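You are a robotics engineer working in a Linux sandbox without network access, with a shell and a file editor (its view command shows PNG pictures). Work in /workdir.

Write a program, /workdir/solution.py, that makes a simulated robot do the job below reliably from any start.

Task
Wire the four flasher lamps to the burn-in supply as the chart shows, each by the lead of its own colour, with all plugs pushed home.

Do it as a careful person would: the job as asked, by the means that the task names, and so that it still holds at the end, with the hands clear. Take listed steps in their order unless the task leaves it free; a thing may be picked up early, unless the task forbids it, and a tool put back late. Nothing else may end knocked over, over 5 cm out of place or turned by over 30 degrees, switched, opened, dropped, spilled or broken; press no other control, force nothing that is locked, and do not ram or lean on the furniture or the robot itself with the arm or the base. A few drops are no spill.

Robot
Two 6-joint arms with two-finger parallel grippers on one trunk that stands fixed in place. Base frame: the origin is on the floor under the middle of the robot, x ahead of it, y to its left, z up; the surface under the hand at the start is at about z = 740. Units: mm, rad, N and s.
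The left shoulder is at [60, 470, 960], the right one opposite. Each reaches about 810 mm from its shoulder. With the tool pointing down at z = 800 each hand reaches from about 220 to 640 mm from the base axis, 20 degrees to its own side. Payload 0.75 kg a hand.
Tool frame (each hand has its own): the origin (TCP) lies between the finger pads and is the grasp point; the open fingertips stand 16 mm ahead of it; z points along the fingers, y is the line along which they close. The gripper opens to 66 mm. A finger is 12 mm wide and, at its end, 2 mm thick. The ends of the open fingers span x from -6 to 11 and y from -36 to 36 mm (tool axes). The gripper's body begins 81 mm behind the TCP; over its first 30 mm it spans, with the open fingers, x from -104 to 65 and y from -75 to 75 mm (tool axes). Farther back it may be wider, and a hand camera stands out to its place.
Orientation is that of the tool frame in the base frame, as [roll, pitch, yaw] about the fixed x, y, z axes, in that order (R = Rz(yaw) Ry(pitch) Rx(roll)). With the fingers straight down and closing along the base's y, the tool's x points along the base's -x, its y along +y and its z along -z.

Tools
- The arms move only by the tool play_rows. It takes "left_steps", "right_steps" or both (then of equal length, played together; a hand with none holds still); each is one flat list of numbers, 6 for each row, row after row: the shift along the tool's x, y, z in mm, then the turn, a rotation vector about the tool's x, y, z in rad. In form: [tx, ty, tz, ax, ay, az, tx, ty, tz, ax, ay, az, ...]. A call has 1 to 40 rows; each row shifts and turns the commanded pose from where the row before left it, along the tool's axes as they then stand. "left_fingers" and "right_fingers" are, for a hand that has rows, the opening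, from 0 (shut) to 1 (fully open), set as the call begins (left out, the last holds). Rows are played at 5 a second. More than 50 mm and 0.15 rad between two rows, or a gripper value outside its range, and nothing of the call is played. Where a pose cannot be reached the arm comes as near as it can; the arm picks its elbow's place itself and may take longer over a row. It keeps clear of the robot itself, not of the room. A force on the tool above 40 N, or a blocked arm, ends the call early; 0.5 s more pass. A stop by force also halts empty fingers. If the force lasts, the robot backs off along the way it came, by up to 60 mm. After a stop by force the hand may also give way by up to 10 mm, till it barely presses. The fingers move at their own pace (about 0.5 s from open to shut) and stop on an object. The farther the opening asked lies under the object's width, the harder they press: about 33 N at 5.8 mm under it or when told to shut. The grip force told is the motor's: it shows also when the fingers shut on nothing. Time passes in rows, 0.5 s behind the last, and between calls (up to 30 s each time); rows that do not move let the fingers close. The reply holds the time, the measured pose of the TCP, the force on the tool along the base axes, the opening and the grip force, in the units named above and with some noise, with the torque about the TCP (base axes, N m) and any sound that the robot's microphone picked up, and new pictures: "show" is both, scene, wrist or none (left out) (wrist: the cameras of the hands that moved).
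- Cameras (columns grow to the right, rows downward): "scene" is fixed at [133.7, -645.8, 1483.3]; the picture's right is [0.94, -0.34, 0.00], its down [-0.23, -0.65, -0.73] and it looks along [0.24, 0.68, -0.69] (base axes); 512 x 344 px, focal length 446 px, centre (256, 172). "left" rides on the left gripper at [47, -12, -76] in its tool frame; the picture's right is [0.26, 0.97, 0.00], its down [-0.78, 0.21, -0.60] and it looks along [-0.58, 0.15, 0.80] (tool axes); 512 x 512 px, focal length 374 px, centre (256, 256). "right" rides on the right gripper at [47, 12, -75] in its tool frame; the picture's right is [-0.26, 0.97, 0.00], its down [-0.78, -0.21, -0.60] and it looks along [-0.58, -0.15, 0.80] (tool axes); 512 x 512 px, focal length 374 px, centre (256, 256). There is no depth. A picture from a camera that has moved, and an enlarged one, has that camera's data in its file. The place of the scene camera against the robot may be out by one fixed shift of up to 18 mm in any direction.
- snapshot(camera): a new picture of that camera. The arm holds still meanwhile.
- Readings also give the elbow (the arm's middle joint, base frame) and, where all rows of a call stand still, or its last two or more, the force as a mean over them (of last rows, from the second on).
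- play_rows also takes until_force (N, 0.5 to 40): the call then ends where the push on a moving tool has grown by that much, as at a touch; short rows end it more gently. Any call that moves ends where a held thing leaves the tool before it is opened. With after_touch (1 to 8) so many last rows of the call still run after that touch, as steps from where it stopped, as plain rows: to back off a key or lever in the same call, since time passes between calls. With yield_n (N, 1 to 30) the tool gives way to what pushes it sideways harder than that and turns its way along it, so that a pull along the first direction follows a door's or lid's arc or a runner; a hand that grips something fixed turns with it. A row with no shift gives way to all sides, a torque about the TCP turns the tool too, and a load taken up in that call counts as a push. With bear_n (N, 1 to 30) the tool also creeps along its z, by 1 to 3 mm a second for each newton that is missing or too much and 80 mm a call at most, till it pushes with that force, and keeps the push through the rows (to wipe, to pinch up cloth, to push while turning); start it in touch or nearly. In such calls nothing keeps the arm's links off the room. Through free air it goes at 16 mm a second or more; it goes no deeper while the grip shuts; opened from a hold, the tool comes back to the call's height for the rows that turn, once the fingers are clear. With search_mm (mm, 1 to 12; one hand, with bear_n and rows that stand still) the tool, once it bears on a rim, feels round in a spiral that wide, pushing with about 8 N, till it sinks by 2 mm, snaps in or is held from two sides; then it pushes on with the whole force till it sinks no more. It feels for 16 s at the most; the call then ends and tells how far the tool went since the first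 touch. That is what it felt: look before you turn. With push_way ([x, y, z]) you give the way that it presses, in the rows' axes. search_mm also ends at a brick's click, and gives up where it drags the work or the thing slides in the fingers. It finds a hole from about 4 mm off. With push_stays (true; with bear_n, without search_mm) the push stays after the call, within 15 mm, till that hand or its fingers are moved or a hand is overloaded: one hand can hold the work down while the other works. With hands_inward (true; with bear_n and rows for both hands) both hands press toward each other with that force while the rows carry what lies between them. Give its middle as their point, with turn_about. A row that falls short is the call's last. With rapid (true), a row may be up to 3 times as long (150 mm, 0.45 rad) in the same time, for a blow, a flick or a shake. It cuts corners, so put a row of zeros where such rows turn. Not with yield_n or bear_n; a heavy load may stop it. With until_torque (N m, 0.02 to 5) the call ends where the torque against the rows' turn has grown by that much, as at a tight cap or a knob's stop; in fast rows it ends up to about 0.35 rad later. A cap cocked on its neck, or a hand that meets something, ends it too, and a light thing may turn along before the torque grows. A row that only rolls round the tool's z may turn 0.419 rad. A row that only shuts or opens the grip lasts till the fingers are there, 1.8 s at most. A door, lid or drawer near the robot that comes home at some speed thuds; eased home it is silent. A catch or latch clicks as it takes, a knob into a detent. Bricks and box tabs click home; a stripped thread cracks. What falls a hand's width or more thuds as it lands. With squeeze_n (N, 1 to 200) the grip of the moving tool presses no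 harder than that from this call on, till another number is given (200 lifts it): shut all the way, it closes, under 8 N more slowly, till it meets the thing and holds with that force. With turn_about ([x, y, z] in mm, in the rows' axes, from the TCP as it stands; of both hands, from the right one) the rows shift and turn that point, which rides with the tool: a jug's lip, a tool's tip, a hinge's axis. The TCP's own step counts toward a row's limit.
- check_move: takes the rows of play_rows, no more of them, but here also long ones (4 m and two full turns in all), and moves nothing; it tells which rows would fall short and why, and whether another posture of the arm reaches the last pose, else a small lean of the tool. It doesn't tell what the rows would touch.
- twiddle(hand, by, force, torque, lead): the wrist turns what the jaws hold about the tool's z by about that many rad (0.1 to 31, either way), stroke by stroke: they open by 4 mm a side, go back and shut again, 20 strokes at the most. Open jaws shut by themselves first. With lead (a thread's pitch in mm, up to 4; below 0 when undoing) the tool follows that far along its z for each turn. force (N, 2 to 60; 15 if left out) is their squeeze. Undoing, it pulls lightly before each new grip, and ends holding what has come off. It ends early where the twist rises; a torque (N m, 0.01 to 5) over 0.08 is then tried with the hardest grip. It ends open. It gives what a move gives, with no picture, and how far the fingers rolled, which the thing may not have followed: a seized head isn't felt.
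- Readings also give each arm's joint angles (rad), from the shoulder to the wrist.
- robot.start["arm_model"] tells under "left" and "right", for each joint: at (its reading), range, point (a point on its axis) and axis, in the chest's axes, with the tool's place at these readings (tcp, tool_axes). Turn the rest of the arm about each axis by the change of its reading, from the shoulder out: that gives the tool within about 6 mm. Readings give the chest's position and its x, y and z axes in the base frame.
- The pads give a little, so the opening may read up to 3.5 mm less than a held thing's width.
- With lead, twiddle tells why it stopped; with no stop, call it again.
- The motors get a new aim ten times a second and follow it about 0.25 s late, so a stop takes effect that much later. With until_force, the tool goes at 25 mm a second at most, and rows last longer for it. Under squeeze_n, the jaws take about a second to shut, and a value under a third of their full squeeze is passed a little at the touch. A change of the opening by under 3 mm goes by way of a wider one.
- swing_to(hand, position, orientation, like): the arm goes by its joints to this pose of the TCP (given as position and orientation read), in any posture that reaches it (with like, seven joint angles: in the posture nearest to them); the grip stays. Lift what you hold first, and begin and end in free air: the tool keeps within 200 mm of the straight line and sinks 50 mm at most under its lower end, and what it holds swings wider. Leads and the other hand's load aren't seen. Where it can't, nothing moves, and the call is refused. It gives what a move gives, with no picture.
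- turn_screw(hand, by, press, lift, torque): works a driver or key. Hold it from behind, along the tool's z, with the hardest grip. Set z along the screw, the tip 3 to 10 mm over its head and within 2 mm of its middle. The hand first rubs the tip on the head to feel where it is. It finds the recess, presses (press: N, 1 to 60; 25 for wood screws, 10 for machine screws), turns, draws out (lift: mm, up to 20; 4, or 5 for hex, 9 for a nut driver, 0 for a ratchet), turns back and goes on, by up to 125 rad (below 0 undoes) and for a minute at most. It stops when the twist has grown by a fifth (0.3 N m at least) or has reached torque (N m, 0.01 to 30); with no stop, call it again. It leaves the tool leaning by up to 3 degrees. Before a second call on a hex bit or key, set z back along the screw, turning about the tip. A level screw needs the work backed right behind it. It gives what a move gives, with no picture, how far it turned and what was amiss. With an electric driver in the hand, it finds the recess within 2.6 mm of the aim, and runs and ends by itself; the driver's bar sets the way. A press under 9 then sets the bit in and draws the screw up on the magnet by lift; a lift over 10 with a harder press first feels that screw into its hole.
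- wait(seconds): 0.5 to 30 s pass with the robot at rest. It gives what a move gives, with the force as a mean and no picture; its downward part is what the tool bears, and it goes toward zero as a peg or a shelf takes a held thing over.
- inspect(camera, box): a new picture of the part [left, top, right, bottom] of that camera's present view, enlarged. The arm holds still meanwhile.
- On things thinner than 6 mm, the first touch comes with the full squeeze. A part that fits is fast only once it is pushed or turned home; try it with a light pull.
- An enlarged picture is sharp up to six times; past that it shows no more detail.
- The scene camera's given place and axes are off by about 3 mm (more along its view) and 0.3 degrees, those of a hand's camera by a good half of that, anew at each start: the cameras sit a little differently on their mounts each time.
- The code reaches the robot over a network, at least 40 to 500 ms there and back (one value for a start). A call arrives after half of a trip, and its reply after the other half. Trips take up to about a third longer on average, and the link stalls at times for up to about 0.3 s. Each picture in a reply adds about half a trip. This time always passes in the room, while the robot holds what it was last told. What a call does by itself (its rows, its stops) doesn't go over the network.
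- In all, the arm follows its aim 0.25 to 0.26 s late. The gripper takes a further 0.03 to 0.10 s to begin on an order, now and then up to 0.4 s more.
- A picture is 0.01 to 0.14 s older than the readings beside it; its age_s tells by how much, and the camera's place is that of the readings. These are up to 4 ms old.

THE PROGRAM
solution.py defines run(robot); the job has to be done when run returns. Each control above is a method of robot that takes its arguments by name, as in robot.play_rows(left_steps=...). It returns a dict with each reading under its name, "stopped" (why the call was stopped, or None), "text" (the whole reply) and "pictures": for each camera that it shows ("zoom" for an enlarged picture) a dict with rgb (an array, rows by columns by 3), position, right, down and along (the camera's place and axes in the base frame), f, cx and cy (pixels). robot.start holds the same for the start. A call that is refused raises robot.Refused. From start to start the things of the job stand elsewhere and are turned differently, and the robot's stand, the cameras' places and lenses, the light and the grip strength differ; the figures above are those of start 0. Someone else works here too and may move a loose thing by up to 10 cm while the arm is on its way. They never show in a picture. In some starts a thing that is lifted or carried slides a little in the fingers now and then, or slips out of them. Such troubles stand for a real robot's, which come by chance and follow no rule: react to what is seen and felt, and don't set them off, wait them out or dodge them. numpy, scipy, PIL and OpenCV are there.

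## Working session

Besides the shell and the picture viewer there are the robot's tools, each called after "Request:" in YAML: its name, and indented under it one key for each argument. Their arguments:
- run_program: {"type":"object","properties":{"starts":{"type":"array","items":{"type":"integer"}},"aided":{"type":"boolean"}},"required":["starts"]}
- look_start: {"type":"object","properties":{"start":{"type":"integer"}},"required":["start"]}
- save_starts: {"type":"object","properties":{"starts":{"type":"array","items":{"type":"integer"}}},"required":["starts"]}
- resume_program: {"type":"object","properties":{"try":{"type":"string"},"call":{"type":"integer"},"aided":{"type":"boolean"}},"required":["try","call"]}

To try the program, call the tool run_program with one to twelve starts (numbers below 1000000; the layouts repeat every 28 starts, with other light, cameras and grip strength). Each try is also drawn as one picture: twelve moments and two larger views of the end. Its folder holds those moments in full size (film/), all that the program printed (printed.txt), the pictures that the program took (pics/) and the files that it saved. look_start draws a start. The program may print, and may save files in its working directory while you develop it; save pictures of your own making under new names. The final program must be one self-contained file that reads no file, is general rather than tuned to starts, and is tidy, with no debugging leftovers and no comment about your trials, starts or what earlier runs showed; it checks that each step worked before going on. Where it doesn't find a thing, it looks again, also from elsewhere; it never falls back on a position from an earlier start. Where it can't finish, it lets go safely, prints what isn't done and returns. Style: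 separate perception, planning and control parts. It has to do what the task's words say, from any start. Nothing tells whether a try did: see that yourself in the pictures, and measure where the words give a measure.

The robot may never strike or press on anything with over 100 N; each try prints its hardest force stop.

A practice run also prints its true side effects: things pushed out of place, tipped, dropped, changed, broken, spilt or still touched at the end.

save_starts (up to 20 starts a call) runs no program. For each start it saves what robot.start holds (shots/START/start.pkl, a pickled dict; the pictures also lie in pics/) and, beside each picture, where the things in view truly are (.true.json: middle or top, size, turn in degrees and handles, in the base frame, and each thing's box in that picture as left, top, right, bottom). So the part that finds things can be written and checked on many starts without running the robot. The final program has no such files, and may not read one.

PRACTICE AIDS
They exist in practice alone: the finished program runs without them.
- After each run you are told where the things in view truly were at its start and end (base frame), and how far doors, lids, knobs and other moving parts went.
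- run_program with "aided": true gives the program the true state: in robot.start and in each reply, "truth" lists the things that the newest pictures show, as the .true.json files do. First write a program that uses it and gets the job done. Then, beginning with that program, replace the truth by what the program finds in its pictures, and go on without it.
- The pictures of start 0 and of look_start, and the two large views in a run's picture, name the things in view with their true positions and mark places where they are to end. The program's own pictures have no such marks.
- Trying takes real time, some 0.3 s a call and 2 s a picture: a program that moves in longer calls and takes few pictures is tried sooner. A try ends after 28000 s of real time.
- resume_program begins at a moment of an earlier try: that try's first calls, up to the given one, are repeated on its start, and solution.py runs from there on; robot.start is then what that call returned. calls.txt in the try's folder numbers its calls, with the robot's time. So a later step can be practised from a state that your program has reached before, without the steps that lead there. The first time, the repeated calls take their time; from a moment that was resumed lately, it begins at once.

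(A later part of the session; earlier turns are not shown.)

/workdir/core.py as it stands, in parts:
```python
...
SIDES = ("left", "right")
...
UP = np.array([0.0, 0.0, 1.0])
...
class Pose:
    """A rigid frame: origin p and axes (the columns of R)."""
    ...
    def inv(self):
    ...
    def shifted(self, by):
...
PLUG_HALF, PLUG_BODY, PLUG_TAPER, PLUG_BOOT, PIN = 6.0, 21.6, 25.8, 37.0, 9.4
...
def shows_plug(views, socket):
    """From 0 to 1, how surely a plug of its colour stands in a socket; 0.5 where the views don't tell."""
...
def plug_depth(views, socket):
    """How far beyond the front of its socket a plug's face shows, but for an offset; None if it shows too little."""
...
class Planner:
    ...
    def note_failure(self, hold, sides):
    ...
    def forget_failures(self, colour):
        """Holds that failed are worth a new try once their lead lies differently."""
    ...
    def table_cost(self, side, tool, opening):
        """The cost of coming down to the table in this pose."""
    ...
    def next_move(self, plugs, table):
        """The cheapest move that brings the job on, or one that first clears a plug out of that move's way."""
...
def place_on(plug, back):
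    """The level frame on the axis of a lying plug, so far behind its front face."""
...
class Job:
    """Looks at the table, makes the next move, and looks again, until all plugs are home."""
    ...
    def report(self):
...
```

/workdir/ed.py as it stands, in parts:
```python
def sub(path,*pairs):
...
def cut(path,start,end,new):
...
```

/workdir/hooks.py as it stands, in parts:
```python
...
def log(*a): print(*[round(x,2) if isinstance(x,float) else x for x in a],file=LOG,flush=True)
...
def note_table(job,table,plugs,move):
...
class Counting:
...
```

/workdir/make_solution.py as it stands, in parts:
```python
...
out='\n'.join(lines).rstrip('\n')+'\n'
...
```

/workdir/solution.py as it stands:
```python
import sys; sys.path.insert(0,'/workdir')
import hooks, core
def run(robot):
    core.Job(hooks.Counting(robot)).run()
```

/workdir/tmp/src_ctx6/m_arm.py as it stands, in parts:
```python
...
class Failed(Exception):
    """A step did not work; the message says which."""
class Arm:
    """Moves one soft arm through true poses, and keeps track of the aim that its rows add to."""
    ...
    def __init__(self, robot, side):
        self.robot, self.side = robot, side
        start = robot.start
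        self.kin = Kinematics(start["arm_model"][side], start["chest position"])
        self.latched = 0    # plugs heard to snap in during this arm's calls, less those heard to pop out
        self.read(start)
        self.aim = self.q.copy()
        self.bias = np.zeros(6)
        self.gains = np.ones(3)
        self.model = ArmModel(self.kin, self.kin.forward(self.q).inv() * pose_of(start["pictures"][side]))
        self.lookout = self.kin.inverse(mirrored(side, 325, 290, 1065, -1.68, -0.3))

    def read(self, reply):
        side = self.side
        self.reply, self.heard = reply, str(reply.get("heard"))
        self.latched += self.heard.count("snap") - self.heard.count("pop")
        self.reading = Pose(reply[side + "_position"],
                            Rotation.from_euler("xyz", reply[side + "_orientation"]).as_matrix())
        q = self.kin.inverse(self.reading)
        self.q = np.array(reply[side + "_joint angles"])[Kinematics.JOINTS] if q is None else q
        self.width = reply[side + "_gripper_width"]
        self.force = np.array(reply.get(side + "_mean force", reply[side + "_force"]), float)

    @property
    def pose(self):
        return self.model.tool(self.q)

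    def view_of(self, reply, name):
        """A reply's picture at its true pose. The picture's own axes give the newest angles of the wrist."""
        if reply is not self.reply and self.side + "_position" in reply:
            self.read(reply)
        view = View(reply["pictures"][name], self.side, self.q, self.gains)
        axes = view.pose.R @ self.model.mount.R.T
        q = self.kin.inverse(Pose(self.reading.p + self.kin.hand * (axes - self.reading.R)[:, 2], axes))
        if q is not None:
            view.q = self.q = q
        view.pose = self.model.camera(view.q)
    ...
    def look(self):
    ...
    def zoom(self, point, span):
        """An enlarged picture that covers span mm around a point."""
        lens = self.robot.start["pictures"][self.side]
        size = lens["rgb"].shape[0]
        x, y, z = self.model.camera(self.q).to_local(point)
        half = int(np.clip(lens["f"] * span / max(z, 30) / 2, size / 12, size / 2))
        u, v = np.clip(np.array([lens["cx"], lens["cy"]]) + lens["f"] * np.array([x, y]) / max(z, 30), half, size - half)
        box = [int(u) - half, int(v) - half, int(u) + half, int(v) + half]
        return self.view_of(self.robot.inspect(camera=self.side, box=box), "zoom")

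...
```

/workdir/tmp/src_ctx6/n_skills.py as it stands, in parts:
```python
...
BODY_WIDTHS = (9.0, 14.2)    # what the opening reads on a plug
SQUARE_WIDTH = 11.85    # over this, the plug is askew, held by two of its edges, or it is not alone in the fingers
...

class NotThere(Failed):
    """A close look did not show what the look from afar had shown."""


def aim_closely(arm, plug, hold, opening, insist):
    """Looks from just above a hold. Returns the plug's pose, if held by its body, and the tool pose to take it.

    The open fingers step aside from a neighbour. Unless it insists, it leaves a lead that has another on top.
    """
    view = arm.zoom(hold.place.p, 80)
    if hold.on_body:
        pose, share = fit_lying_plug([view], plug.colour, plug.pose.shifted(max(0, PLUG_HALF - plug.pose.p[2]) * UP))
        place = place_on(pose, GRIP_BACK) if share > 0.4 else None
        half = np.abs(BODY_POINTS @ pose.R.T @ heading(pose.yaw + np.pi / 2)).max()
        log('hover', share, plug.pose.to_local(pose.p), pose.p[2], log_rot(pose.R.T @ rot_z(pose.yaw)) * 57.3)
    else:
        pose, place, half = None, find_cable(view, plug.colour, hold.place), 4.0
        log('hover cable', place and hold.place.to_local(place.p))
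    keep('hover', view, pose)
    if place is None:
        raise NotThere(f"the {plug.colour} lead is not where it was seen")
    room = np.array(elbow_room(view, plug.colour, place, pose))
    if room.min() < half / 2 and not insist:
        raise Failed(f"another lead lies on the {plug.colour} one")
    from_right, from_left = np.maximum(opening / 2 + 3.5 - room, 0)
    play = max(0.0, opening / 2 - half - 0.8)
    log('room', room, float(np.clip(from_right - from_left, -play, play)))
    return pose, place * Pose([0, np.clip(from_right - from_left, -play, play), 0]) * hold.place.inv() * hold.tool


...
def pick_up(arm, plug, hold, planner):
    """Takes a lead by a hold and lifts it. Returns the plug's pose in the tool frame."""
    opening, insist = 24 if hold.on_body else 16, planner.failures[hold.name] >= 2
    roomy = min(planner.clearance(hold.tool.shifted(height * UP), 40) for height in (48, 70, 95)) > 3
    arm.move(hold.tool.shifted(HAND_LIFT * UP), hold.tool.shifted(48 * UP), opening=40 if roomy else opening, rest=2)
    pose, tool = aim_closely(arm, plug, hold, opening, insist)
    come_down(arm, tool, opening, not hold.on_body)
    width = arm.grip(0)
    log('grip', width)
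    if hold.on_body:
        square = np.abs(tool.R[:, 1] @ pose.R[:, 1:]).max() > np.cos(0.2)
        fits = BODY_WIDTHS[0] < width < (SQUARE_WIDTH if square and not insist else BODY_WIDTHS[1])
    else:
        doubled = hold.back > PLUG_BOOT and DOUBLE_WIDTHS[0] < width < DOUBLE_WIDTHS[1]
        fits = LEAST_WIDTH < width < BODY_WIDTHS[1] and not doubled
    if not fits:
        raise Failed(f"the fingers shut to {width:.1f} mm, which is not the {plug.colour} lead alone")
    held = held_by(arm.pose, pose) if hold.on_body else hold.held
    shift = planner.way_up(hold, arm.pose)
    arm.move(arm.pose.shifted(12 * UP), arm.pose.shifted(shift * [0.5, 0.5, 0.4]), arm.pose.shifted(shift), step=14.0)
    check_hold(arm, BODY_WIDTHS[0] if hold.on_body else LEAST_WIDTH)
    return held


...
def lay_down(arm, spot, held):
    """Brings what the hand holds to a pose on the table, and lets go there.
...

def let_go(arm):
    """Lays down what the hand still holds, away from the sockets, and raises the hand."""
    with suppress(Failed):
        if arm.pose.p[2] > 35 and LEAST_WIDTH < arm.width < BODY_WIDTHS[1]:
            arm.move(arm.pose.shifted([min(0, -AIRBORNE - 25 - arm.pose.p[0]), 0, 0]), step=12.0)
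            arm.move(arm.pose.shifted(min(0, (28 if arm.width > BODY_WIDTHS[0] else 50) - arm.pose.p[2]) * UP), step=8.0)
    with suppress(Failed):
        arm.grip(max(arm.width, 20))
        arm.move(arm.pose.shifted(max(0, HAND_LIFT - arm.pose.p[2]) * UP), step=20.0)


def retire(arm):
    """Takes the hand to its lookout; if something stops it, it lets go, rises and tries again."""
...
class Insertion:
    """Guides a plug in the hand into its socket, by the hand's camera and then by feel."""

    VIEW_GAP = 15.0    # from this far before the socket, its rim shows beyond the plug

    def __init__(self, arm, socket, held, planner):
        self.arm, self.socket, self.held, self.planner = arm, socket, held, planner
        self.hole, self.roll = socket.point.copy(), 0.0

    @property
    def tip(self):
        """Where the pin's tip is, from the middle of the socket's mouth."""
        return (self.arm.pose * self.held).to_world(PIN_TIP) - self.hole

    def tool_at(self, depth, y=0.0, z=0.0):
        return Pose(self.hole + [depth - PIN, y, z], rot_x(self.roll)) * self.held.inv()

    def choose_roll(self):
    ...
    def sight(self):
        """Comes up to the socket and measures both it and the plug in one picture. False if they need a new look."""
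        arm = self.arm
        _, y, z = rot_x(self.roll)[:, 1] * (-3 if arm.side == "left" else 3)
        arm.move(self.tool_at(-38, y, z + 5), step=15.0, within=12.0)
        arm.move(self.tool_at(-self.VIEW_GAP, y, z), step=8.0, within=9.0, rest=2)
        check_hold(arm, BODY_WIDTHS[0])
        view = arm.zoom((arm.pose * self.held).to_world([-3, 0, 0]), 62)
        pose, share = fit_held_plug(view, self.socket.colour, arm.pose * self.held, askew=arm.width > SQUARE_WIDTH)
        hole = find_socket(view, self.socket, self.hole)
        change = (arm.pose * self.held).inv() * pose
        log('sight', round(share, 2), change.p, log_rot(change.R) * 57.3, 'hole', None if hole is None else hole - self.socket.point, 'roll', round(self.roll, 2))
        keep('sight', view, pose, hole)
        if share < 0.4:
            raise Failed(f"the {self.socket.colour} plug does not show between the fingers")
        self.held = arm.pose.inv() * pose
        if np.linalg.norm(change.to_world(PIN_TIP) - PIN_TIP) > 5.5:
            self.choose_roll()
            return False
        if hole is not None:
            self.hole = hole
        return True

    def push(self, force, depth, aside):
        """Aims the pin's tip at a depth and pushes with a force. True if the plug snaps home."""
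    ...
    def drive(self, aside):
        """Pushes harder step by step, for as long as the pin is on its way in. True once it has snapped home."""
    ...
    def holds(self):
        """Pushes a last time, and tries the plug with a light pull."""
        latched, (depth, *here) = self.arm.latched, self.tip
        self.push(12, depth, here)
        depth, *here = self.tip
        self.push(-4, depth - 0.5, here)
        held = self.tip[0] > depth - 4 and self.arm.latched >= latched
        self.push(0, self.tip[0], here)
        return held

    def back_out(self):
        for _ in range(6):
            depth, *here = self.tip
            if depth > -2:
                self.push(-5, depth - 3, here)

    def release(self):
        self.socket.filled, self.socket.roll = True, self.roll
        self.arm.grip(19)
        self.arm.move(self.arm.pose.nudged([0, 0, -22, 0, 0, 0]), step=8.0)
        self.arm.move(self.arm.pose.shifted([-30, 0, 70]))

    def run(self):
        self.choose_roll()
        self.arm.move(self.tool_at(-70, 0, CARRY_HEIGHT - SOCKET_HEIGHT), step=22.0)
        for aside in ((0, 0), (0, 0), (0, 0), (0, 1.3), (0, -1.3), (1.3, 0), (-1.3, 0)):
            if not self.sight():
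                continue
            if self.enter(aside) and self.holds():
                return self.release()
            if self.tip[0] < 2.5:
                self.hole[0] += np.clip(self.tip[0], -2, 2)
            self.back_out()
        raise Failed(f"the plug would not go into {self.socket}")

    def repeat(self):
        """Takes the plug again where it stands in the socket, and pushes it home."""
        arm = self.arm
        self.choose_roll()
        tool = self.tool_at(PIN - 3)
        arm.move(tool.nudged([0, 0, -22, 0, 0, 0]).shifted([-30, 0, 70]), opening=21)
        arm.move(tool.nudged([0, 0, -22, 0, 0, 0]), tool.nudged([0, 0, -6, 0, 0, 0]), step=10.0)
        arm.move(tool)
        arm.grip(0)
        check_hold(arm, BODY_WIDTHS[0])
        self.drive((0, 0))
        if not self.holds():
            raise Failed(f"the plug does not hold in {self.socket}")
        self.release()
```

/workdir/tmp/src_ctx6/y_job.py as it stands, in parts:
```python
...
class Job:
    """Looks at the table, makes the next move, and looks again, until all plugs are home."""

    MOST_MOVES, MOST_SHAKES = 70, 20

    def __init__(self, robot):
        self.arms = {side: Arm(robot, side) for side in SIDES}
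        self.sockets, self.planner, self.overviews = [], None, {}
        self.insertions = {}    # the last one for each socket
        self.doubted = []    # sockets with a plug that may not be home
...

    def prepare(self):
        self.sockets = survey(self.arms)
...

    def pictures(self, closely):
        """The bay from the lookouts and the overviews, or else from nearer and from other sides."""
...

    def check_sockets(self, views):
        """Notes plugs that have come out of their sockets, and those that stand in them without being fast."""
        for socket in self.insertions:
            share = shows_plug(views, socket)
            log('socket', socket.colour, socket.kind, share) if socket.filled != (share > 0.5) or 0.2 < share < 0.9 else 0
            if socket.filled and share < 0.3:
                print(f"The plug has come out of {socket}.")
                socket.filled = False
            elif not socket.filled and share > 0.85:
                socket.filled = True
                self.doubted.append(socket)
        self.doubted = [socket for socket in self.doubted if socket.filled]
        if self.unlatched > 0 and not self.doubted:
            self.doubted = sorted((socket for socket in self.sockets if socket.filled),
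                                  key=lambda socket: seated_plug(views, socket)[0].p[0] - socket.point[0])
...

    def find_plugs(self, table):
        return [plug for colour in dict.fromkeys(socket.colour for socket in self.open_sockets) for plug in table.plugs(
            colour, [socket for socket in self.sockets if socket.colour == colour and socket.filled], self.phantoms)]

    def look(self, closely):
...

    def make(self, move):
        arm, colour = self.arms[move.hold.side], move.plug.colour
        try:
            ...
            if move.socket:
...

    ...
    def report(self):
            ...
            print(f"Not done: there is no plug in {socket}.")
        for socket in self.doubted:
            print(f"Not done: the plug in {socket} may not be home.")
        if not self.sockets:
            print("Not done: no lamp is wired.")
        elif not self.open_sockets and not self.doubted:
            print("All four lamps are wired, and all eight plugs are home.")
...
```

```bash
cd /workdir && grep -B9 -A8 "passed its limit" runs/026_start30/log.txt | cut -c1-200 | head -30; echo; grep -h -A1 "^miss" runs/026_*/log.txt | paste - - - | awk '{print}' | grep -v " 0.0	" | cut -c1-80; echo; grep -h -B1 -A1 "^miss" runs/026_*/log.txt | grep -A2 "^again" | paste - - - - | cut -c1-110 | head -70
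```

```text
   push 0 [8.4 0.4 0.7] 0 None
overlaps {'r<b': 2, 'y<r': 13, 'y<g': 40, 'y<b': 28, 'g<r': 4, 'g<y': 13, 'b<r': 21}
tasks [(2.5, 'b', -149, 's')]
== k32 call 376 t 924 b(-149,102,29|0.57)
MOVE blue [-149.3  101.9    5.7] ('blue', 1.0, 'left') 2.5 -> (array([-92., -15.,   6.]), 20) cost 4.5
hover cable [-0.  1.  0.]
room [24. 24.] 0.0
again [0.4 1.5 4.5]
miss [0.6 1.3 4.6] 0.0
   !! 383 {'stopped in row 1 (left hand)': 'the force on the tool passed its limit at 40 N (the readings are from after the stop); the commanded pose is now the measured one'}
STOP [-197.7   77.2   16.9] [-5.   7.2 23.7] 3.2
PRINT Trying again, as the left arm was stopped: stopped in row 1 (left hand): the force on the tool passed its limit at 40 N (the readings are from after the stop); the commanded pose is now the meas
overlaps {'r<y': 1, 'r<b': 7, 'y<r': 14, 'y<g': 40, 'y<b': 26, 'g<r': 6, 'g<y': 11, 'b<r': 21}
tasks [(2.5, 'b', -166, 's')]
== k34 call 394 t 959 b(-166,113,63|0.71)
MOVE blue [-166.4  113.4    6.2] ('blue', 2.0, 'left') 2.8 -> (array([-105.,    0.,    6.]), 60) cost 5.6
hover cable [0. 0. 0.]
room [24. 24.] 0.0
again [-0.5  1.3  4.4]
miss [-0.3  1.2  4.4] 0.0

miss [ 0.9 -0.9  5.3] 3.8	grip 2.7	--
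miss [-0.1  1.2 -0.4] 2.0	grip 5.2	--
miss [ 0.7 -0.8  1.1] 3.8	grip 5.1	--
miss [-0.3 -0.2  0.9] 2.0	grip 2.0	--
miss [ 0.4 -0.8  0.5] 2.0	grip 4.5	--

again [-0.2 -0.   3.3]	miss [-0.1  0.   3.3] 0.0	grip 10.7	--
again [ 0.8 -1.   5.5]	miss [ 0.9 -0.9  5.3] 3.8	grip 2.7	--
again [1.3 1.5 1.6]	miss [0.2 0.6 0.1] 0.0	grip 11.0	--
again [-0.2 -0.1  2.5]	miss [ 0.  -0.2  2.5] 0.0	grip 12.2	--
again [ 0.  -0.9  2.7]	miss [ 0.  -0.8  2.7] 0.0	grip 12.0	--
again [0.3 1.2 0.2]	miss [-0.1  1.2 -0.4] 2.0	grip 5.2	--
again [ 1.  -2.   0.7]	miss [ 0.6 -0.5 -0. ] 0.0	grip 10.9	--
again [2.7 0.3 1.3]	miss [1.2 1.8 0. ] 0.0	grip 11.2	--
again [ 2.1 -1.1  0.9]	miss [-0.  -0.2 -0.8] 0.0	grip 11.0	--
again [ 1.   2.5 -0.2]	miss [ 1.4  1.  -0.4] 0.0	grip 10.9	--
again [-0.7 -0.6  2.8]	miss [-0.5 -0.4  2.7] 0.0	grip 10.7	--
again [-0.7 -0.5  2.6]	miss [-0.2 -0.1  2.2] 0.0	grip 10.8	--
again [-0.6 -0.4  2. ]	miss [-0.5 -0.6  2. ] 0.0	grip 10.6	--
again [-0.5  1.   2.6]	miss [-0.6  1.   2.5] 0.0	grip 10.6	--
again [-1.3 -1.2  1.3]	miss [-0.2 -2.2  1.1] 0.0	grip 10.9	--
again [0.1 0.5 4.8]	miss [ 1.2 -1.3  4.4] 0.0	grip 10.8	--
again [ 0.7 -0.5 -0.7]	miss [1.2 0.8 0. ] 0.0	grip 4.9	--
again [0.9 1.7 1.6]	miss [-0.   0.2  0.7] 0.0	grip 11.1	--
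again [-1.1 -1.7 -0.2]	miss [ 0.9  0.9 -0.5] 0.0	grip 10.6	--
again [-1.8 -0.5 -1.3]	miss [-0.6  0.5 -0.6] 0.0	grip 11.0	--
again [-2.   1.5 -1.9]	miss [-0.8 -0.6 -0.5] 0.0	grip 13.1	--
again [ 0.3 -1.8  1.3]	miss [ 0.7 -0.8  1.1] 3.8	grip 5.1	--
again [ 0.2  2.5 -2.1]	miss [ 0.5  0.2 -1.1] 0.0	grip 10.8	--
again [0.3 0.8 4.1]	miss [0.5 0.6 3.6] 0.0	grip 1.6	--
again [0.7 1.8 2.1]	miss [0.6 1.  2. ] 0.0	grip 11.2	--
again [-1.9  1.4 -0.5]	miss [-1.   0.4 -1.4] 0.0	grip 10.9	--
again [-0.6 -0.2  3.5]	miss [-0.2 -0.2  3.4] 0.0	grip 10.9	--
again [-0.7 -1.7  1.1]	miss [-0.2 -1.2  1.1] 0.0	grip 11.1	--
again [ 1.5 -1.5  0.9]	miss [ 1.5 -1.5  0.9] 0.0	grip 10.9	--
again [-0.4 -0.6  3.8]	miss [-0.3 -0.5  3.7] 0.0	grip 10.8	--
again [-0.4  0.3  2.9]	miss [-0.3  0.3  2.5] 0.0	grip 10.9	--
again [1. 1. 4.]	miss [1.1 0.9 4. ] 0.0	grip 11.1	--
again [-0.7  0.7  3.7]	miss [-0.5  0.8  3.7] 0.0	grip 11.1	--
again [0.3 0.4 2.3]	miss [0.4 0.4 2.2] 0.0	grip 11.3	--
again [ 0.3 -0.4  3.7]	miss [ 0.7 -0.8  3.7] 0.0	grip 11.1	--
again [0.4 1.5 4.5]	miss [0.6 1.3 4.6] 0.0	   !! 383 {'stopped in row 1 (left hand)': 'the force on the tool p
again [-0.5  1.3  4.4]	miss [-0.3  1.2  4.4] 0.0	grip 2.2	--
again [0.4 0.9 2.7]	miss [0.9 1.2 2.6] 0.0	grip 10.9	--
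again [-1.9 -0.3  1.6]	miss [-0.3  0.4  1.6] 0.0	grip 10.7	--
again [-0.3 -0.1  3.8]	miss [-0.1  0.   3.8] 0.0	grip 10.5	--
again [-1.8  0.4  3.5]	miss [-0.9  0.   3.1] 0.0	grip 11.0	--
again [-0.8 -1.2  3. ]	miss [-0.7 -1.2  3. ] 0.0	grip 1.9	--
again [-0.9  1.5  2. ]	miss [-0.8  1.2  1.7] 0.0	grip 11.3	--
again [-1.2 -0.6  2.3]	miss [-1.1 -1.7  2. ] 0.0	grip 10.8	--
again [0.5 2.6 2.9]	miss [-1.   0.2  0.1] 0.0	grip 1.2	--
again [ 0.9 -0.3  4.4]	miss [ 1.  -0.3  4.3] 0.0	grip 12.9	--
again [ 0.4 -0.2  2.7]	miss [ 0.9 -0.4  2.5] 0.0	grip 11.0	--
again [0.2 1.4 3.3]	miss [0.  1.3 3.3] 0.0	grip 10.8	--
again [ 0.3 -1.   3.3]	miss [ 0.4 -1.   3.4] 0.0	grip 11.6	--
again [0.3 2.5 2.1]	miss [0.1 2.2 2.1] 0.0	grip 11.3	--
again [1.3 0.2 1.8]	miss [1.2 0.2 1.7] 0.0	grip 10.9	--
again [1.1 1.1 2.8]	miss [1.3 1.1 2.4] 0.0	grip 10.8	--
again [-0.   0.6  2.6]	miss [0.1 0.5 2.6] 0.0	grip 10.4	--
again [-0.5  2.  -1. ]	miss [ 0.2  1.4 -0.9] 0.0	grip 10.9	--
again [ 0.1 -0.1  4.2]	miss [0.4 0.  4.2] 0.0	grip 10.9	--
again [ 4.  -1.   3.5]	miss [ 4.  -1.2  3.2] 0.0	grip 10.7	--
again [-0.5 -1.9  1.3]	miss [-0.2 -0.7  1.2] 0.0	grip 10.8	--
again [-1.1  0.9  1.4]	miss [-0.8  1.1  1.3] 0.0	grip 10.9	--
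again [0.7 0.7 2.7]	miss [0.9 0.7 2.7] 0.0	grip 11.1	--
again [ 1.4 -0.8  1.2]	miss [ 1.6 -0.8  1.1] 0.0	grip 10.9	--
again [ 0.4 -0.2  3.1]	miss [ 0.5 -0.3  3. ] 0.0	grip 12.8	--
again [-0.2  0.5  4.4]	miss [ 1.4 -0.7  4.5] 0.0	grip 10.9	--
again [-1.2  1.9 -0.5]	miss [-0.3  1.4 -0.1] 0.0	grip 10.8	
```

```bash
cd /workdir && cat > tmp/e2.py <<'EOF'
import sys; sys.path.insert(0,'/workdir')
from ed import *
sub('src/m_arm.py','''        self.latched = 0    # plugs heard to snap in during this arm's calls, less those heard to pop out
''','','''        self.latched += self.heard.count("snap") - self.heard.count("pop")
''','',
'''        u, v = np.clip(np.array([lens["cx"], lens["cy"]]) + lens["f"] * np.array([x, y]) / max(z, 30), half, size - half)
''','''        middle = np.array([lens["cx"], lens["cy"]]) + lens["f"] * np.array([x, y]) / max(z, 30)
        u, v = np.clip(middle, half, size - half)
''')
sub('src/n_skills.py','''class NotThere(Failed):
    """A close look did not show what the look from afar had shown."""
''','''class Misjudged(Failed):
    """A close look showed that a hold chosen from afar won't do, for either hand."""


class NotThere(Misjudged):
    """A close look did not show a lead where the look from afar had shown it."""
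''',
'''    """Looks from just above a hold. Returns the plug's pose, if held by its body, and the tool pose to take it.

    The open fingers step aside from a neighbour. Unless it insists, it leaves a lead that has another on top.
    """''','''    """Looks from just above a hold. Unless it insists, it leaves a lead that has another on top.

    Returns the plug's pose if the hold is on its body, the tool pose that takes it with the open fingers set aside
    from a neighbour, and whether there is such a neighbour.
    """''',
'''        raise Failed(f"another lead lies on the {plug.colour} one")''','''        raise Misjudged(f"another lead lies on the {plug.colour} one")''',
'''    return pose, place * Pose([0, np.clip(from_right - from_left, -play, play), 0]) * hold.place.inv() * hold.tool
''','''    aside = Pose([0, np.clip(from_right - from_left, -play, play), 0])
    return pose, place * aside * hold.place.inv() * hold.tool, from_right + from_left > 0
''',
'''    pose, tool = aim_closely(''','''    pose, tool, crowded = aim_closely(''',
'''(SQUARE_WIDTH if square and not insist else''','''(SQUARE_WIDTH if square and crowded and not insist else''',
'''def let_go(arm):''','''def put_back(arm, plug, held, planner):
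    """Lays a plug that is still in the fingers back where it was taken from, if the hand can get there."""
    spot = place_on(plug.pose, 0)
    if BODY_WIDTHS[0] < arm.width < BODY_WIDTHS[1] and planner.table_cost(arm.side, spot * held.inv(), 24) < np.inf:
        with suppress(Failed):
            arm.move(arm.pose.shifted([min(0, -75 - arm.pose.p[0]), 0, 0]), step=12.0)
            lay_down(arm, spot, held)


def let_go(arm):''',
'''            arm.move(arm.pose.shifted(min(0, (28 if arm.width > BODY_WIDTHS[0] else 50) - arm.pose.p[2]) * UP), step=8.0)
''','''            height = 28 if arm.width > BODY_WIDTHS[0] else 50
            arm.move(arm.pose.shifted(min(0, height - arm.pose.p[2]) * UP), step=8.0)
''',
'''        self.hole, self.roll = socket.point.copy(), 0.0
''','''        self.hole, self.roll = socket.point.copy(), 0.0
        self.proved, self.repeats = False, 0    # whether the plug held when tried, and how often it was taken again
        self.depths = []    # how deep the plug has shown at each look since it was let go
''',
'''    VIEW_GAP = 15.0    # from this far before the socket, its rim shows beyond the plug
''','''    VIEW_GAP = 15.0    # from this far before the socket, its rim shows beyond the plug
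    LEAST_DEPTH = -1.4    # a plug that is home shows no farther out than this
''',
'''    def tool_at(self, depth, y=0.0, z=0.0):''','''    @property
    def shortfall(self):
        """By how much the plug shows farther out than it did when it was home."""
        return max(np.mean(sorted(self.depths)[-2:]), self.LEAST_DEPTH) - self.depths[-1] if self.depths else 0.0

    def tool_at(self, depth, y=0.0, z=0.0):''',
'''        """Pushes a last time, and tries the plug with a light pull."""
        latched, (depth, *here) = self.arm.latched, self.tip
        self.push(12, depth, here)
        depth, *here = self.tip
        self.push(-4, depth - 0.5, here)
        held = self.tip[0] > depth - 4 and self.arm.latched >= latched
        self.push(0, self.tip[0], here)
        return held
''','''        """Tries the plug with a light pull and, if it holds, pushes it against its seat once more."""
        depth, *here = self.tip
        self.push(-4, depth - 0.5, here)
        if self.tip[0] < depth - 4 or "pop" in self.arm.heard:
            return False
        self.push(16, depth + 1, here)
        self.push(1, self.tip[0] - 0.3, here)
        return True
''',
'''            if depth > -2:
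                self.push(-5, depth - 3, here)''','''            if depth > 1:
                self.push(-5, depth - 3, here)''',
'''        self.socket.filled, self.socket.roll = True, self.roll
''','''        self.socket.filled, self.socket.roll = True, self.roll
        self.proved, self.depths = True, []
''',
'''        arm = self.arm
        self.choose_roll()
        tool = self.tool_at(PIN - 3)
''','''        arm = self.arm
        self.repeats += 1
        self.choose_roll()
        tool = self.tool_at(PIN - 1 - np.clip(self.shortfall, 0, 6))
''',
'''        self.drive((0, 0))
        if not self.holds():''','''        self.proved = False
        self.drive((0, 0))
        if not self.holds():''')
cut('src/y_job.py','''    MOST_MOVES, MOST_SHAKES''','''    def prepare(self):''','''    MOST_MOVES, MOST_SHAKES, MOST_REPEATS = 70, 20, 3

    def __init__(self, robot):
        self.arms = {side: Arm(robot, side) for side in SIDES}
        self.sockets, self.planner, self.overviews = [], None, {}
        self.insertions = {}    # the last one for each socket
        self.phantoms = []    # plugs that were not there at a close look
        self.shakes = 0

    @property
    def open_sockets(self):
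        return [socket for socket in self.sockets if not socket.filled]

    def doubted(self, slack):
        """The insertions whose plug is in, but is not known to hold or shows more than so many mm too far out."""
        return [insertion for socket, insertion in self.insertions.items()
                if socket.filled and (not insertion.proved or insertion.shortfall > slack)]

''')
cut('src/y_job.py','''    def check_sockets(self, views):''','''    def find_plugs(''','''    def check_sockets(self, views):
        """Notes which sockets have a plug in them, and how deep it sits; a tug on its lead may draw it out."""
        for socket, insertion in self.insertions.items():
            share = shows_plug(views, socket)
            log('socket', socket.colour, socket.kind, share) if socket.filled != (share > 0.5) or 0.2 < share < 0.9 else 0
            if socket.filled and share < 0.3:
                print(f"The plug has come out of {socket}.")
                insertion.proved = False
            socket.filled = share >= (0.3 if socket.filled else 0.85)
            if socket.filled and (depth := plug_depth(views, socket)) is not None:
                insertion.depths.append(depth)
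        log('depths', ' '.join(f'{s.colour[0]}{s.kind[0]} {i.depths[-1]:.1f}({i.shortfall:.1f})' for s, i in self.insertions.items() if s.filled and i.depths))

''')
cut('src/y_job.py','''    def make(self, move):''','''    def run(self):''','''    def plug_in(self, arm, move, held):
        insertion = self.insertions[move.socket] = Insertion(arm, move.socket, held, self.planner)
        try:
            insertion.run()
        except Failed:
            put_back(arm, move.plug, insertion.held, self.planner)
            raise

    def make(self, move):
        arm, colour = self.arms[move.hold.side], move.plug.colour
        try:
            held = pick_up(arm, move.plug, move.hold, self.planner)
            if move.socket:
                self.plug_in(arm, move, held)
            else:
                lay_down(arm, move.goal, held)
            self.planner.forget_failures(colour)
            self.phantoms = [plug for plug in self.phantoms if plug.colour != colour]
        except Failed as trouble:
            print(f"Trying again, as {trouble}.")
            self.planner.note_failure(move.hold, SIDES if isinstance(trouble, Misjudged) else [arm.side])
            if isinstance(trouble, NotThere) and move.hold.on_body:
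                self.phantoms.append(move.plug)
            let_go(arm)
        retire(arm)

    def secure(self, insertion):
        print(f"Pushing the plug in {insertion.socket} home once more.")
        try:
            insertion.repeat()
        except Failed as trouble:
            print(f"Trying again, as {trouble}.")
            let_go(insertion.arm)
        retire(insertion.arm)

    def wire(self):
        stuck = 0
        for _ in range(self.MOST_MOVES):
            table, plugs = self.look(closely=stuck > 0)
            loose = [insertion for insertion in self.doubted(2.0 if self.open_sockets else 0.7)
                     if insertion.repeats < self.MOST_REPEATS]
            move = None if loose else self.planner.next_move(plugs, table)
            note_table(self, table, plugs, move)
            if loose:
                self.secure(loose[0])
            elif move:
                stuck = 0
                self.make(move)
            elif self.open_sockets and stuck < 3:
                stuck, self.phantoms = stuck + 1, []
            else:
                return
        self.check_sockets(self.pictures(False))

''')
sub('src/y_job.py','''        for socket in self.doubted:
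            print(f"Not done: the plug in {socket} may not be home.")
''','''        for insertion in self.doubted(1.5):
            print(f"Not done: the plug in {insertion.socket} may not be home.")
''','''not self.open_sockets and not self.doubted:''','''not self.open_sockets and not self.doubted(1.5):''',
'''        return [plug for colour in dict.fromkeys(socket.colour for socket in self.open_sockets) for plug in table.plugs(
            colour, [socket for socket in self.sockets if socket.colour == colour and socket.filled], self.phantoms)]
''','''        plugs = []
        for colour in dict.fromkeys(socket.colour for socket in self.open_sockets):
            seated = [socket for socket in self.sockets if socket.colour == colour and socket.filled]
            plugs += table.plugs(colour, seated, self.phantoms)
        return plugs
''')
EOF
python tmp/e2.py && ./build.sh && python make_solution.py && grep -n "latched\|seated_plug\|written_off" src/*.py
```

```text
2000 lines; longest 126
unused: []
long 581 121
long 769 122
long 929 121
long 1016 123
long 1017 124
long 1140 124
long 1254 123
long 1286 126
long 1342 123
```

```bash
cd /workdir && cat > stub_force.py <<'EOF'
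import sys; sys.path.insert(0,'/workdir')
import hooks, core
def run(robot):
    job=core.Job(hooks.Counting(robot)); job.run()
    core.log('######## forced repeats')
    for i in list(job.insertions.values()):
        if i.socket.filled:
            keep=list(i.depths); job.secure(i); i.depths=keep
    job.wire(); job.report()
EOF
cp stub_force.py solution.py
```

```text
(no output)
```

Request:
run_program:
  starts: [47,48,52,59,32,36]

```text
start 47: the program ran to its end; ended at 1342 s after 570 calls; force stops 0; side effects: none; picture: runs/027_start47/film.png
truly, at the start (base frame, mm): blue lead middle [244.0, 163.0, 742.0]; blue plug middle [233.0, 39.0, 746.0], turned 105.0 degrees; blue plug middle [276.0, 46.0, 746.0], turned 107.0 degrees; yellow lead middle [332.0, 157.0, 742.0]; yellow plug middle [352.0, 38.0, 746.0], turned 107.0 degrees; yellow plug middle [395.0, 49.0, 746.0], turned 108.0 degrees; green lead middle [334.0, -160.0, 742.0]; green plug middle [286.0, -50.0, 746.0], turned -69.0 degrees; green plug middle [328.0, -34.0, 746.0], turned -73.0 degrees; red lead middle [397.0, -268.0, 742.0]; red plug middle [375.0, -146.0, 746.0], turned -84.0 degrees; red plug middle [419.0, -146.0, 746.0], turned -95.0 degrees; scrap tray middle [383.0, -550.0, 755.0], turned -90.0 degrees; yellow fuse middle [389.0, 335.0, 760.0], turned 0.0 degrees
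truly, at the end (base frame, mm): blue lead middle [359.0, -224.0, 755.0]; blue plug middle [460.0, -350.0, 778.0], turned 91.0 degrees; blue plug middle [459.0, -117.0, 777.0], turned 170.0 degrees; yellow lead middle [366.0, -158.0, 757.0]; yellow plug middle [460.0, -255.0, 778.0], turned 98.0 degrees; yellow plug middle [460.0, -29.0, 778.0], turned 87.0 degrees; green lead middle [355.0, -50.0, 756.0]; green plug middle [460.0, 65.0, 777.0], turned -169.0 degrees; green plug middle [460.0, -161.0, 778.0], turned 88.0 degrees; red lead middle [383.0, 3.0, 759.0]; red plug middle [460.0, 160.0, 778.0], turned -157.0 degrees; red plug middle [460.0, -73.0, 778.0], turned -179.0 degrees; scrap tray middle [383.0, -550.0, 755.0], turned -90.0 degrees
Trying again, as another lead lies on the blue one.
Trying again, as another lead lies on the blue one.
All four lamps are wired, and all eight plugs are home.
Pushing the plug in the yellow lead's socket on the supply home once more.
Pushing the plug in the yellow lead's socket on the lamp home once more.
Pushing the plug in the red lead's socket on the supply home once more.
Pushing the plug in the red lead's socket on the lamp home once more.
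Pushing the plug in the blue lead's socket on the lamp home once more.
Pushing the plug in the blue lead's socket on the supply home once more.
Trying again, as the plug lies so in the hand that it can't go into the blue lead's socket on the supply.
Pushing the plug in the green lead's socket on the supply home once more.
Pushing the plug in the green lead's socket on the lamp home once more.
Trying again, as the right arm was stopped: stopped in row 4 (right hand): the arm was blocked; the commanded pose is now the measured one.
The plug has come out of the green lead's socket on the lamp.
Pushing the plug in the red lead's socket on the lamp home once more.
All four lamps are wired, and all eight plugs are home.

start 48: the program ran to its end; ended at 1337 s after 624 calls; force stops 0; side effects: none; picture: runs/027_start48/film.png
truly, at the start (base frame, mm): blue lead middle [390.0, 202.0, 742.0]; blue plug middle [320.0, 100.0, 746.0], turned 68.0 degrees; blue plug middle [360.0, 83.0, 746.0], turned 88.0 degrees; yellow lead middle [464.0, 271.0, 743.0]; yellow plug middle [415.0, 160.0, 746.0], turned -101.0 degrees; yellow plug middle [454.0, 147.0, 746.0], turned 80.0 degrees; green lead middle [328.0, -215.0, 742.0]; green plug middle [320.0, -92.0, 746.0], turned -93.0 degrees; green plug middle [364.0, -97.0, 746.0], turned -103.0 degrees; red lead middle [430.0, -135.0, 742.0]; red plug middle [359.0, -34.0, 746.0], turned -59.0 degrees; red plug middle [399.0, -15.0, 746.0], turned -70.0 degrees
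truly, at the end (base frame, mm): blue lead middle [405.0, -133.0, 758.0]; blue plug middle [510.0, -250.0, 778.0], turned 150.0 degrees; blue plug middle [510.0, -17.0, 778.0], turned -92.0 degrees; yellow lead middle [406.0, -46.0, 757.0]; yellow plug middle [510.0, -155.0, 778.0], turned 116.0 degrees; yellow plug middle [510.0, 71.0, 778.0], turned -103.0 degrees; green lead middle [404.0, 53.0, 759.0]; green plug middle [510.0, 165.0, 778.0], turned 178.0 degrees; green plug middle [510.0, -61.0, 778.0], turned -91.0 degrees; red lead middle [405.0, 141.0, 757.0]; red plug middle [510.0, 260.0, 778.0], turned -95.0 degrees; red plug middle [510.0, 27.0, 778.0], turned 94.0 degrees; black knob middle [353.0, 465.0, 749.0], turned -90.0 degrees; scrap tray middle [433.0, -450.0, 755.0], turned -90.0 degrees
All four lamps are wired, and all eight plugs are home.
Pushing the plug in the yellow lead's socket on the supply home once more.
Pushing the plug in the yellow lead's socket on the lamp home once more.
Pushing the plug in the red lead's socket on the lamp home once more.
Pushing the plug in the red lead's socket on the supply home once more.
Pushing the plug in the blue lead's socket on the lamp home once more.
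Pushing the plug in the blue lead's socket on the supply home once more.
Pushing the plug in the green lead's socket on the lamp home once more.
Pushing the plug in the green lead's socket on the supply home once more.
All four lamps are wired, and all eight plugs are home.

start 52: the program ran to its end; ended at 1437 s after 632 calls; force stops 0; side effects: none; picture: runs/027_start52/film.png
truly, at the start (base frame, mm): blue lead middle [350.0, 186.0, 742.0]; blue plug middle [265.0, 97.0, 746.0], turned 60.0 degrees; blue plug middle [301.0, 73.0, 746.0], turned 68.0 degrees; yellow lead middle [447.0, 193.0, 743.0]; yellow plug middle [422.0, 84.0, 746.0], turned 39.0 degrees; yellow plug middle [451.0, 67.0, 746.0], turned 91.0 degrees; green lead middle [308.0, -212.0, 744.0]; green plug middle [271.0, -95.0, 746.0], turned 111.0 degrees; green plug middle [314.0, -88.0, 746.0], turned 101.0 degrees; red lead middle [339.0, -182.0, 743.0]; red plug middle [387.0, -69.0, 746.0], turned -51.0 degrees; red plug middle [424.0, -93.0, 746.0], turned -54.0 degrees
truly, at the end (base frame, mm): blue lead middle [391.0, -134.0, 765.0]; blue plug middle [460.0, -250.0, 778.0], turned 94.0 degrees; blue plug middle [460.0, -17.0, 778.0], turned -93.0 degrees; yellow lead middle [355.0, -36.0, 756.0]; yellow plug middle [460.0, -155.0, 778.0], turned -147.0 degrees; yellow plug middle [460.0, 71.0, 778.0], turned -112.0 degrees; green lead middle [374.0, 47.0, 762.0]; green plug middle [460.0, -61.0, 778.0], turned 98.0 degrees; green plug middle [460.0, 165.0, 778.0], turned -121.0 degrees; red lead middle [385.0, 142.0, 763.0]; red plug middle [460.0, 260.0, 777.0], turned -172.0 degrees; red plug middle [460.0, 27.0, 778.0], turned -91.0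 degrees; yellow fuse middle [389.0, 435.0, 760.0], turned 0.0 degrees; orange terminal plug middle [433.0, 435.0, 760.0], turned 90.0 degrees; timer card middle [475.0, 435.0, 769.0], turned -90.0 degrees; scrap tray middle [383.0, -450.0, 755.0], turned -90.0 degrees
All four lamps are wired, and all eight plugs are home.
Pushing the plug in the red lead's socket on the supply home once more.
Pushing the plug in the yellow lead's socket on the lamp home once more.
Pushing the plug in the yellow lead's socket on the supply home once more.
Pushing the plug in the red lead's socket on the lamp home once more.
Pushing the plug in the blue lead's socket on the lamp home once more.
Pushing the plug in the blue lead's socket on the supply home once more.
Pushing the plug in the green lead's socket on the supply home once more.
Pushing the plug in the green lead's socket on the lamp home once more.
Pushing the plug in the red lead's socket on the lamp home once more.
All four lamps are wired, and all eight plugs are home.

start 59: the program ran to its end; ended at 1453 s after 642 calls; force stops 1, the hardest at 40 N; side effects: none; picture: runs/027_start59/film.png
truly, at the start (base frame, mm): blue lead middle [380.0, 185.0, 742.0]; blue plug middle [323.0, 76.0, 746.0], turned 79.0 degrees; blue plug middle [365.0, 62.0, 746.0], turned 79.0 degrees; yellow lead middle [456.0, 284.0, 742.0]; yellow plug middle [439.0, 162.0, 746.0], turned 102.0 degrees; yellow plug middle [483.0, 163.0, 746.0], turned 94.0 degrees; green lead middle [382.0, -114.0, 743.0]; green plug middle [308.0, -14.0, 746.0], turned -73.0 degrees; green plug middle [348.0, 3.0, 746.0], turned -143.0 degrees; red lead middle [447.0, -193.0, 743.0]; red plug middle [409.0, -76.0, 746.0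], turned -38.0 degrees; red plug middle [436.0, -73.0, 746.0], turned -50.0 degrees; scrap tray middle [433.0, -450.0, 755.0], turned -90.0 degrees
truly, at the end (base frame, mm): blue lead middle [408.0, -123.0, 756.0]; blue plug middle [510.0, -250.0, 778.0], turned 153.0 degrees; blue plug middle [510.0, -17.0, 778.0], turned -91.0 degrees; yellow lead middle [405.0, -30.0, 757.0]; yellow plug middle [510.0, -155.0, 778.0], turned 180.0 degrees; yellow plug middle [510.0, 71.0, 778.0], turned 66.0 degrees; green lead middle [405.0, 54.0, 757.0]; green plug middle [510.0, 165.0, 778.0], turned -167.0 degrees; green plug middle [510.0, -61.0, 778.0], turned 167.0 degrees; red lead middle [412.0, 125.0, 758.0]; red plug middle [510.0, 260.0, 778.0], turned -92.0 degrees; red plug middle [510.0, 27.0, 777.0], turned 108.0 degrees; scrap tray middle [433.0, -450.0, 755.0], turned -90.0 degrees; thumb nut middle [448.0, -582.0, 831.0], turned -90.0 degrees
All four lamps are wired, and all eight plugs are home.
Pushing the plug in the red lead's socket on the supply home once more.
Pushing the plug in the yellow lead's socket on the lamp home once more.
Pushing the plug in the yellow lead's socket on the supply home once more.
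Pushing the plug in the red lead's socket on the lamp home once more.
Pushing the plug in the green lead's socket on the lamp home once more.
Pushing the plug in the green lead's socket on the supply home once more.
Pushing the plug in the blue lead's socket on the lamp home once more.
Pushing the plug in the blue lead's socket on the supply home once more.
Pushing the plug in the red lead's socket on the supply home once more.
Trying again, as the right arm was stopped: stopped in row 4 (right hand): the force on the tool passed its limit at 40 N (the readings are from after the stop); the commanded pose is now the measured one.
The plug has come out of the red lead's socket on the supply.
Pushing the plug in the yellow lead's socket on the supply home once more.
All four lamps are wired, and all eight plugs are home.

start 32: the program ran to its end; ended at 1273 s after 582 calls; force stops 1, the hardest at 40 N; side effects: none; picture: runs/027_start32/film.png
truly, at the start (base frame, mm): blue lead middle [345.0, 207.0, 742.0]; blue plug middle [321.0, 86.0, 746.0], turned 96.0 degrees; blue plug middle [365.0, 86.0, 746.0], turned 95.0 degrees; yellow lead middle [475.0, 162.0, 742.0]; yellow plug middle [416.0, 57.0, 746.0], turned 69.0 degrees; yellow plug middle [455.0, 38.0, 746.0], turned 63.0 degrees; green lead middle [372.0, -331.0, 743.0]; green plug middle [381.0, -216.0, 746.0], turned -85.0 degrees; green plug middle [425.0, -217.0, 746.0], turned 81.0 degrees; red lead middle [438.0, -170.0, 742.0]; red plug middle [414.0, -62.0, 746.0], turned -56.0 degrees; red plug middle [455.0, -44.0, 746.0], turned -104.0 degrees; yellow fuse middle [439.0, 385.0, 760.0], turned 0.0 degrees; black knob middle [353.0, 415.0, 749.0], turned -90.0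 degrees; buzzer middle [439.0, 431.0, 761.0], turned -90.0 degrees; parts holder middle [483.0, 408.0, 748.0], turned -90.0 degrees
truly, at the end (base frame, mm): blue lead middle [405.0, -189.0, 758.0]; blue plug middle [509.0, -300.0, 778.0], turned 101.0 degrees; blue plug middle [510.0, -68.0, 778.0], turned -20.0 degrees; yellow lead middle [404.0, -92.0, 756.0]; yellow plug middle [510.0, -205.0, 778.0], turned 125.0 degrees; yellow plug middle [510.0, 21.0, 778.0], turned 97.0 degrees; green lead middle [430.0, 3.0, 764.0]; green plug middle [510.0, 115.0, 778.0], turned -126.0 degrees; green plug middle [510.0, -111.0, 778.0], turned -58.0 degrees; red lead middle [409.0, 90.0, 754.0]; red plug middle [510.0, 210.0, 778.0], turned 112.0 degrees; red plug middle [510.0, -23.0, 778.0], turned -91.0 degrees; scrap tray middle [433.0, -500.0, 755.0], turned -90.0 degrees
All four lamps are wired, and all eight plugs are home.
Pushing the plug in the red lead's socket on the supply home once more.
Pushing the plug in the red lead's socket on the lamp home once more.
Pushing the plug in the yellow lead's socket on the supply home once more.
Pushing the plug in the yellow lead's socket on the lamp home once more.
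Pushing the plug in the blue lead's socket on the supply home once more.
Trying again, as the left arm was stopped: stopped in row 3 (left hand): the force on the tool passed its limit at 40 N (the readings are from after the stop); the commanded pose is now the measured one.
Pushing the plug in the blue lead's socket on the lamp home once more.
Pushing the plug in the green lead's socket on the lamp home once more.
Pushing the plug in the green lead's socket on the supply home once more.
The plug has come out of the blue lead's socket on the supply.
All four lamps are wired, and all eight plugs are home.

start 36: the program ran to its end; ended at 1475 s after 761 calls; force stops 1, the hardest at 40 N; side effects: none; picture: runs/027_start36/film.png
truly, at the start (base frame, mm): blue lead middle [338.0, 316.0, 742.0]; blue plug middle [294.0, 201.0, 746.0], turned 86.0 degrees; blue plug middle [337.0, 193.0, 746.0], turned 86.0 degrees; yellow lead middle [440.0, 299.0, 742.0]; yellow plug middle [424.0, 176.0, 746.0], turned 103.0 degrees; yellow plug middle [468.0, 179.0, 746.0], turned 94.0 degrees; green lead middle [312.0, -256.0, 742.0]; green plug middle [318.0, -133.0, 746.0], turned -100.0 degrees; green plug middle [361.0, -143.0, 746.0], turned -117.0 degrees; red lead middle [382.0, -88.0, 742.0]; red plug middle [354.0, 36.0, 746.0], turned -90.0 degrees; red plug middle [397.0, 26.0, 746.0], turned -107.0 degrees; yellow fuse middle [439.0, 485.0, 760.0], turned 0.0 degrees; scrap tray middle [433.0, -400.0, 755.0], turned -90.0 degrees; orange terminal plug middle [483.0, 485.0, 760.0], turned 90.0 degrees; black knob middle [353.0, 515.0, 749.0], turned -90.0 degrees
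truly, at the end (base frame, mm): blue lead middle [459.0, -54.0, 777.0]; blue plug middle [510.0, -200.0, 778.0], turned 156.0 degrees; blue plug middle [509.0, 33.0, 778.0], turned 87.0 degrees; yellow lead middle [424.0, 40.0, 760.0]; yellow plug middle [510.0, -105.0, 778.0], turned 138.0 degrees; yellow plug middle [510.0, 121.0, 778.0], turned -103.0 degrees; green lead middle [405.0, 105.0, 765.0]; green plug middle [510.0, 215.0, 778.0], turned -123.0 degrees; green plug middle [510.0, -11.0, 778.0], turned 91.0 degrees; red lead middle [428.0, 152.0, 762.0]; red plug middle [510.0, 310.0, 778.0], turned -92.0 degrees; red plug middle [507.0, 76.0, 778.0], turned -89.0 degrees; scrap tray middle [433.0, -400.0, 755.0], turned -90.0 degrees; thumb nut middle [448.0, -532.0, 831.0], turned -90.0 degrees; filter guard middle [448.0, -605.0, 830.0], turned -90.0 degrees; parts holder middle [483.0, 508.0, 748.0], turned -90.0 degrees
Trying again, as the right arm was stopped: stopped in row 4 (right hand): the force on the tool passed its limit at 40 N (the readings are from after the stop); the commanded pose is now the measured one.
Trying again, as the left arm was stopped: stopped in row 4 (left hand): the held thing left the tool; the commanded pose is now the measured one.
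The plug has come out of the blue lead's socket on the lamp.
All four lamps are wired, and all eight plugs are home.
Pushing the plug in the red lead's socket on the supply home once more.
Trying again, as the right arm was stopped: stopped in row 4 (right hand): the arm was blocked; the commanded pose is now the measured one.
Pushing the plug in the red lead's socket on the lamp home once more.
Pushing the plug in the blue lead's socket on the lamp home once more.
Pushing the plug in the yellow lead's socket on the supply home once more.
Pushing the plug in the yellow lead's socket on the lamp home once more.
Pushing the plug in the blue lead's socket on the supply home once more.
Pushing the plug in the green lead's socket on the lamp home once more.
Pushing the plug in the green lead's socket on the supply home once more.
Pushing the plug in the red lead's socket on the supply home once more.
Trying again, as the right arm was stopped: stopped in row 5 (right hand): the arm was blocked; the commanded pose is now the measured one.
Pushing the plug in the red lead's socket on the supply home once more.
Trying again, as the right arm was stopped: stopped in row 5 (right hand): the arm was blocked; the commanded pose is now the measured one.
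Pushing the plug in the red lead's socket on the lamp home once more.
Pushing the plug in the yellow lead's socket on the supply home once more.
Not done: the plug in the red lead's socket on the supply may not be home.
```

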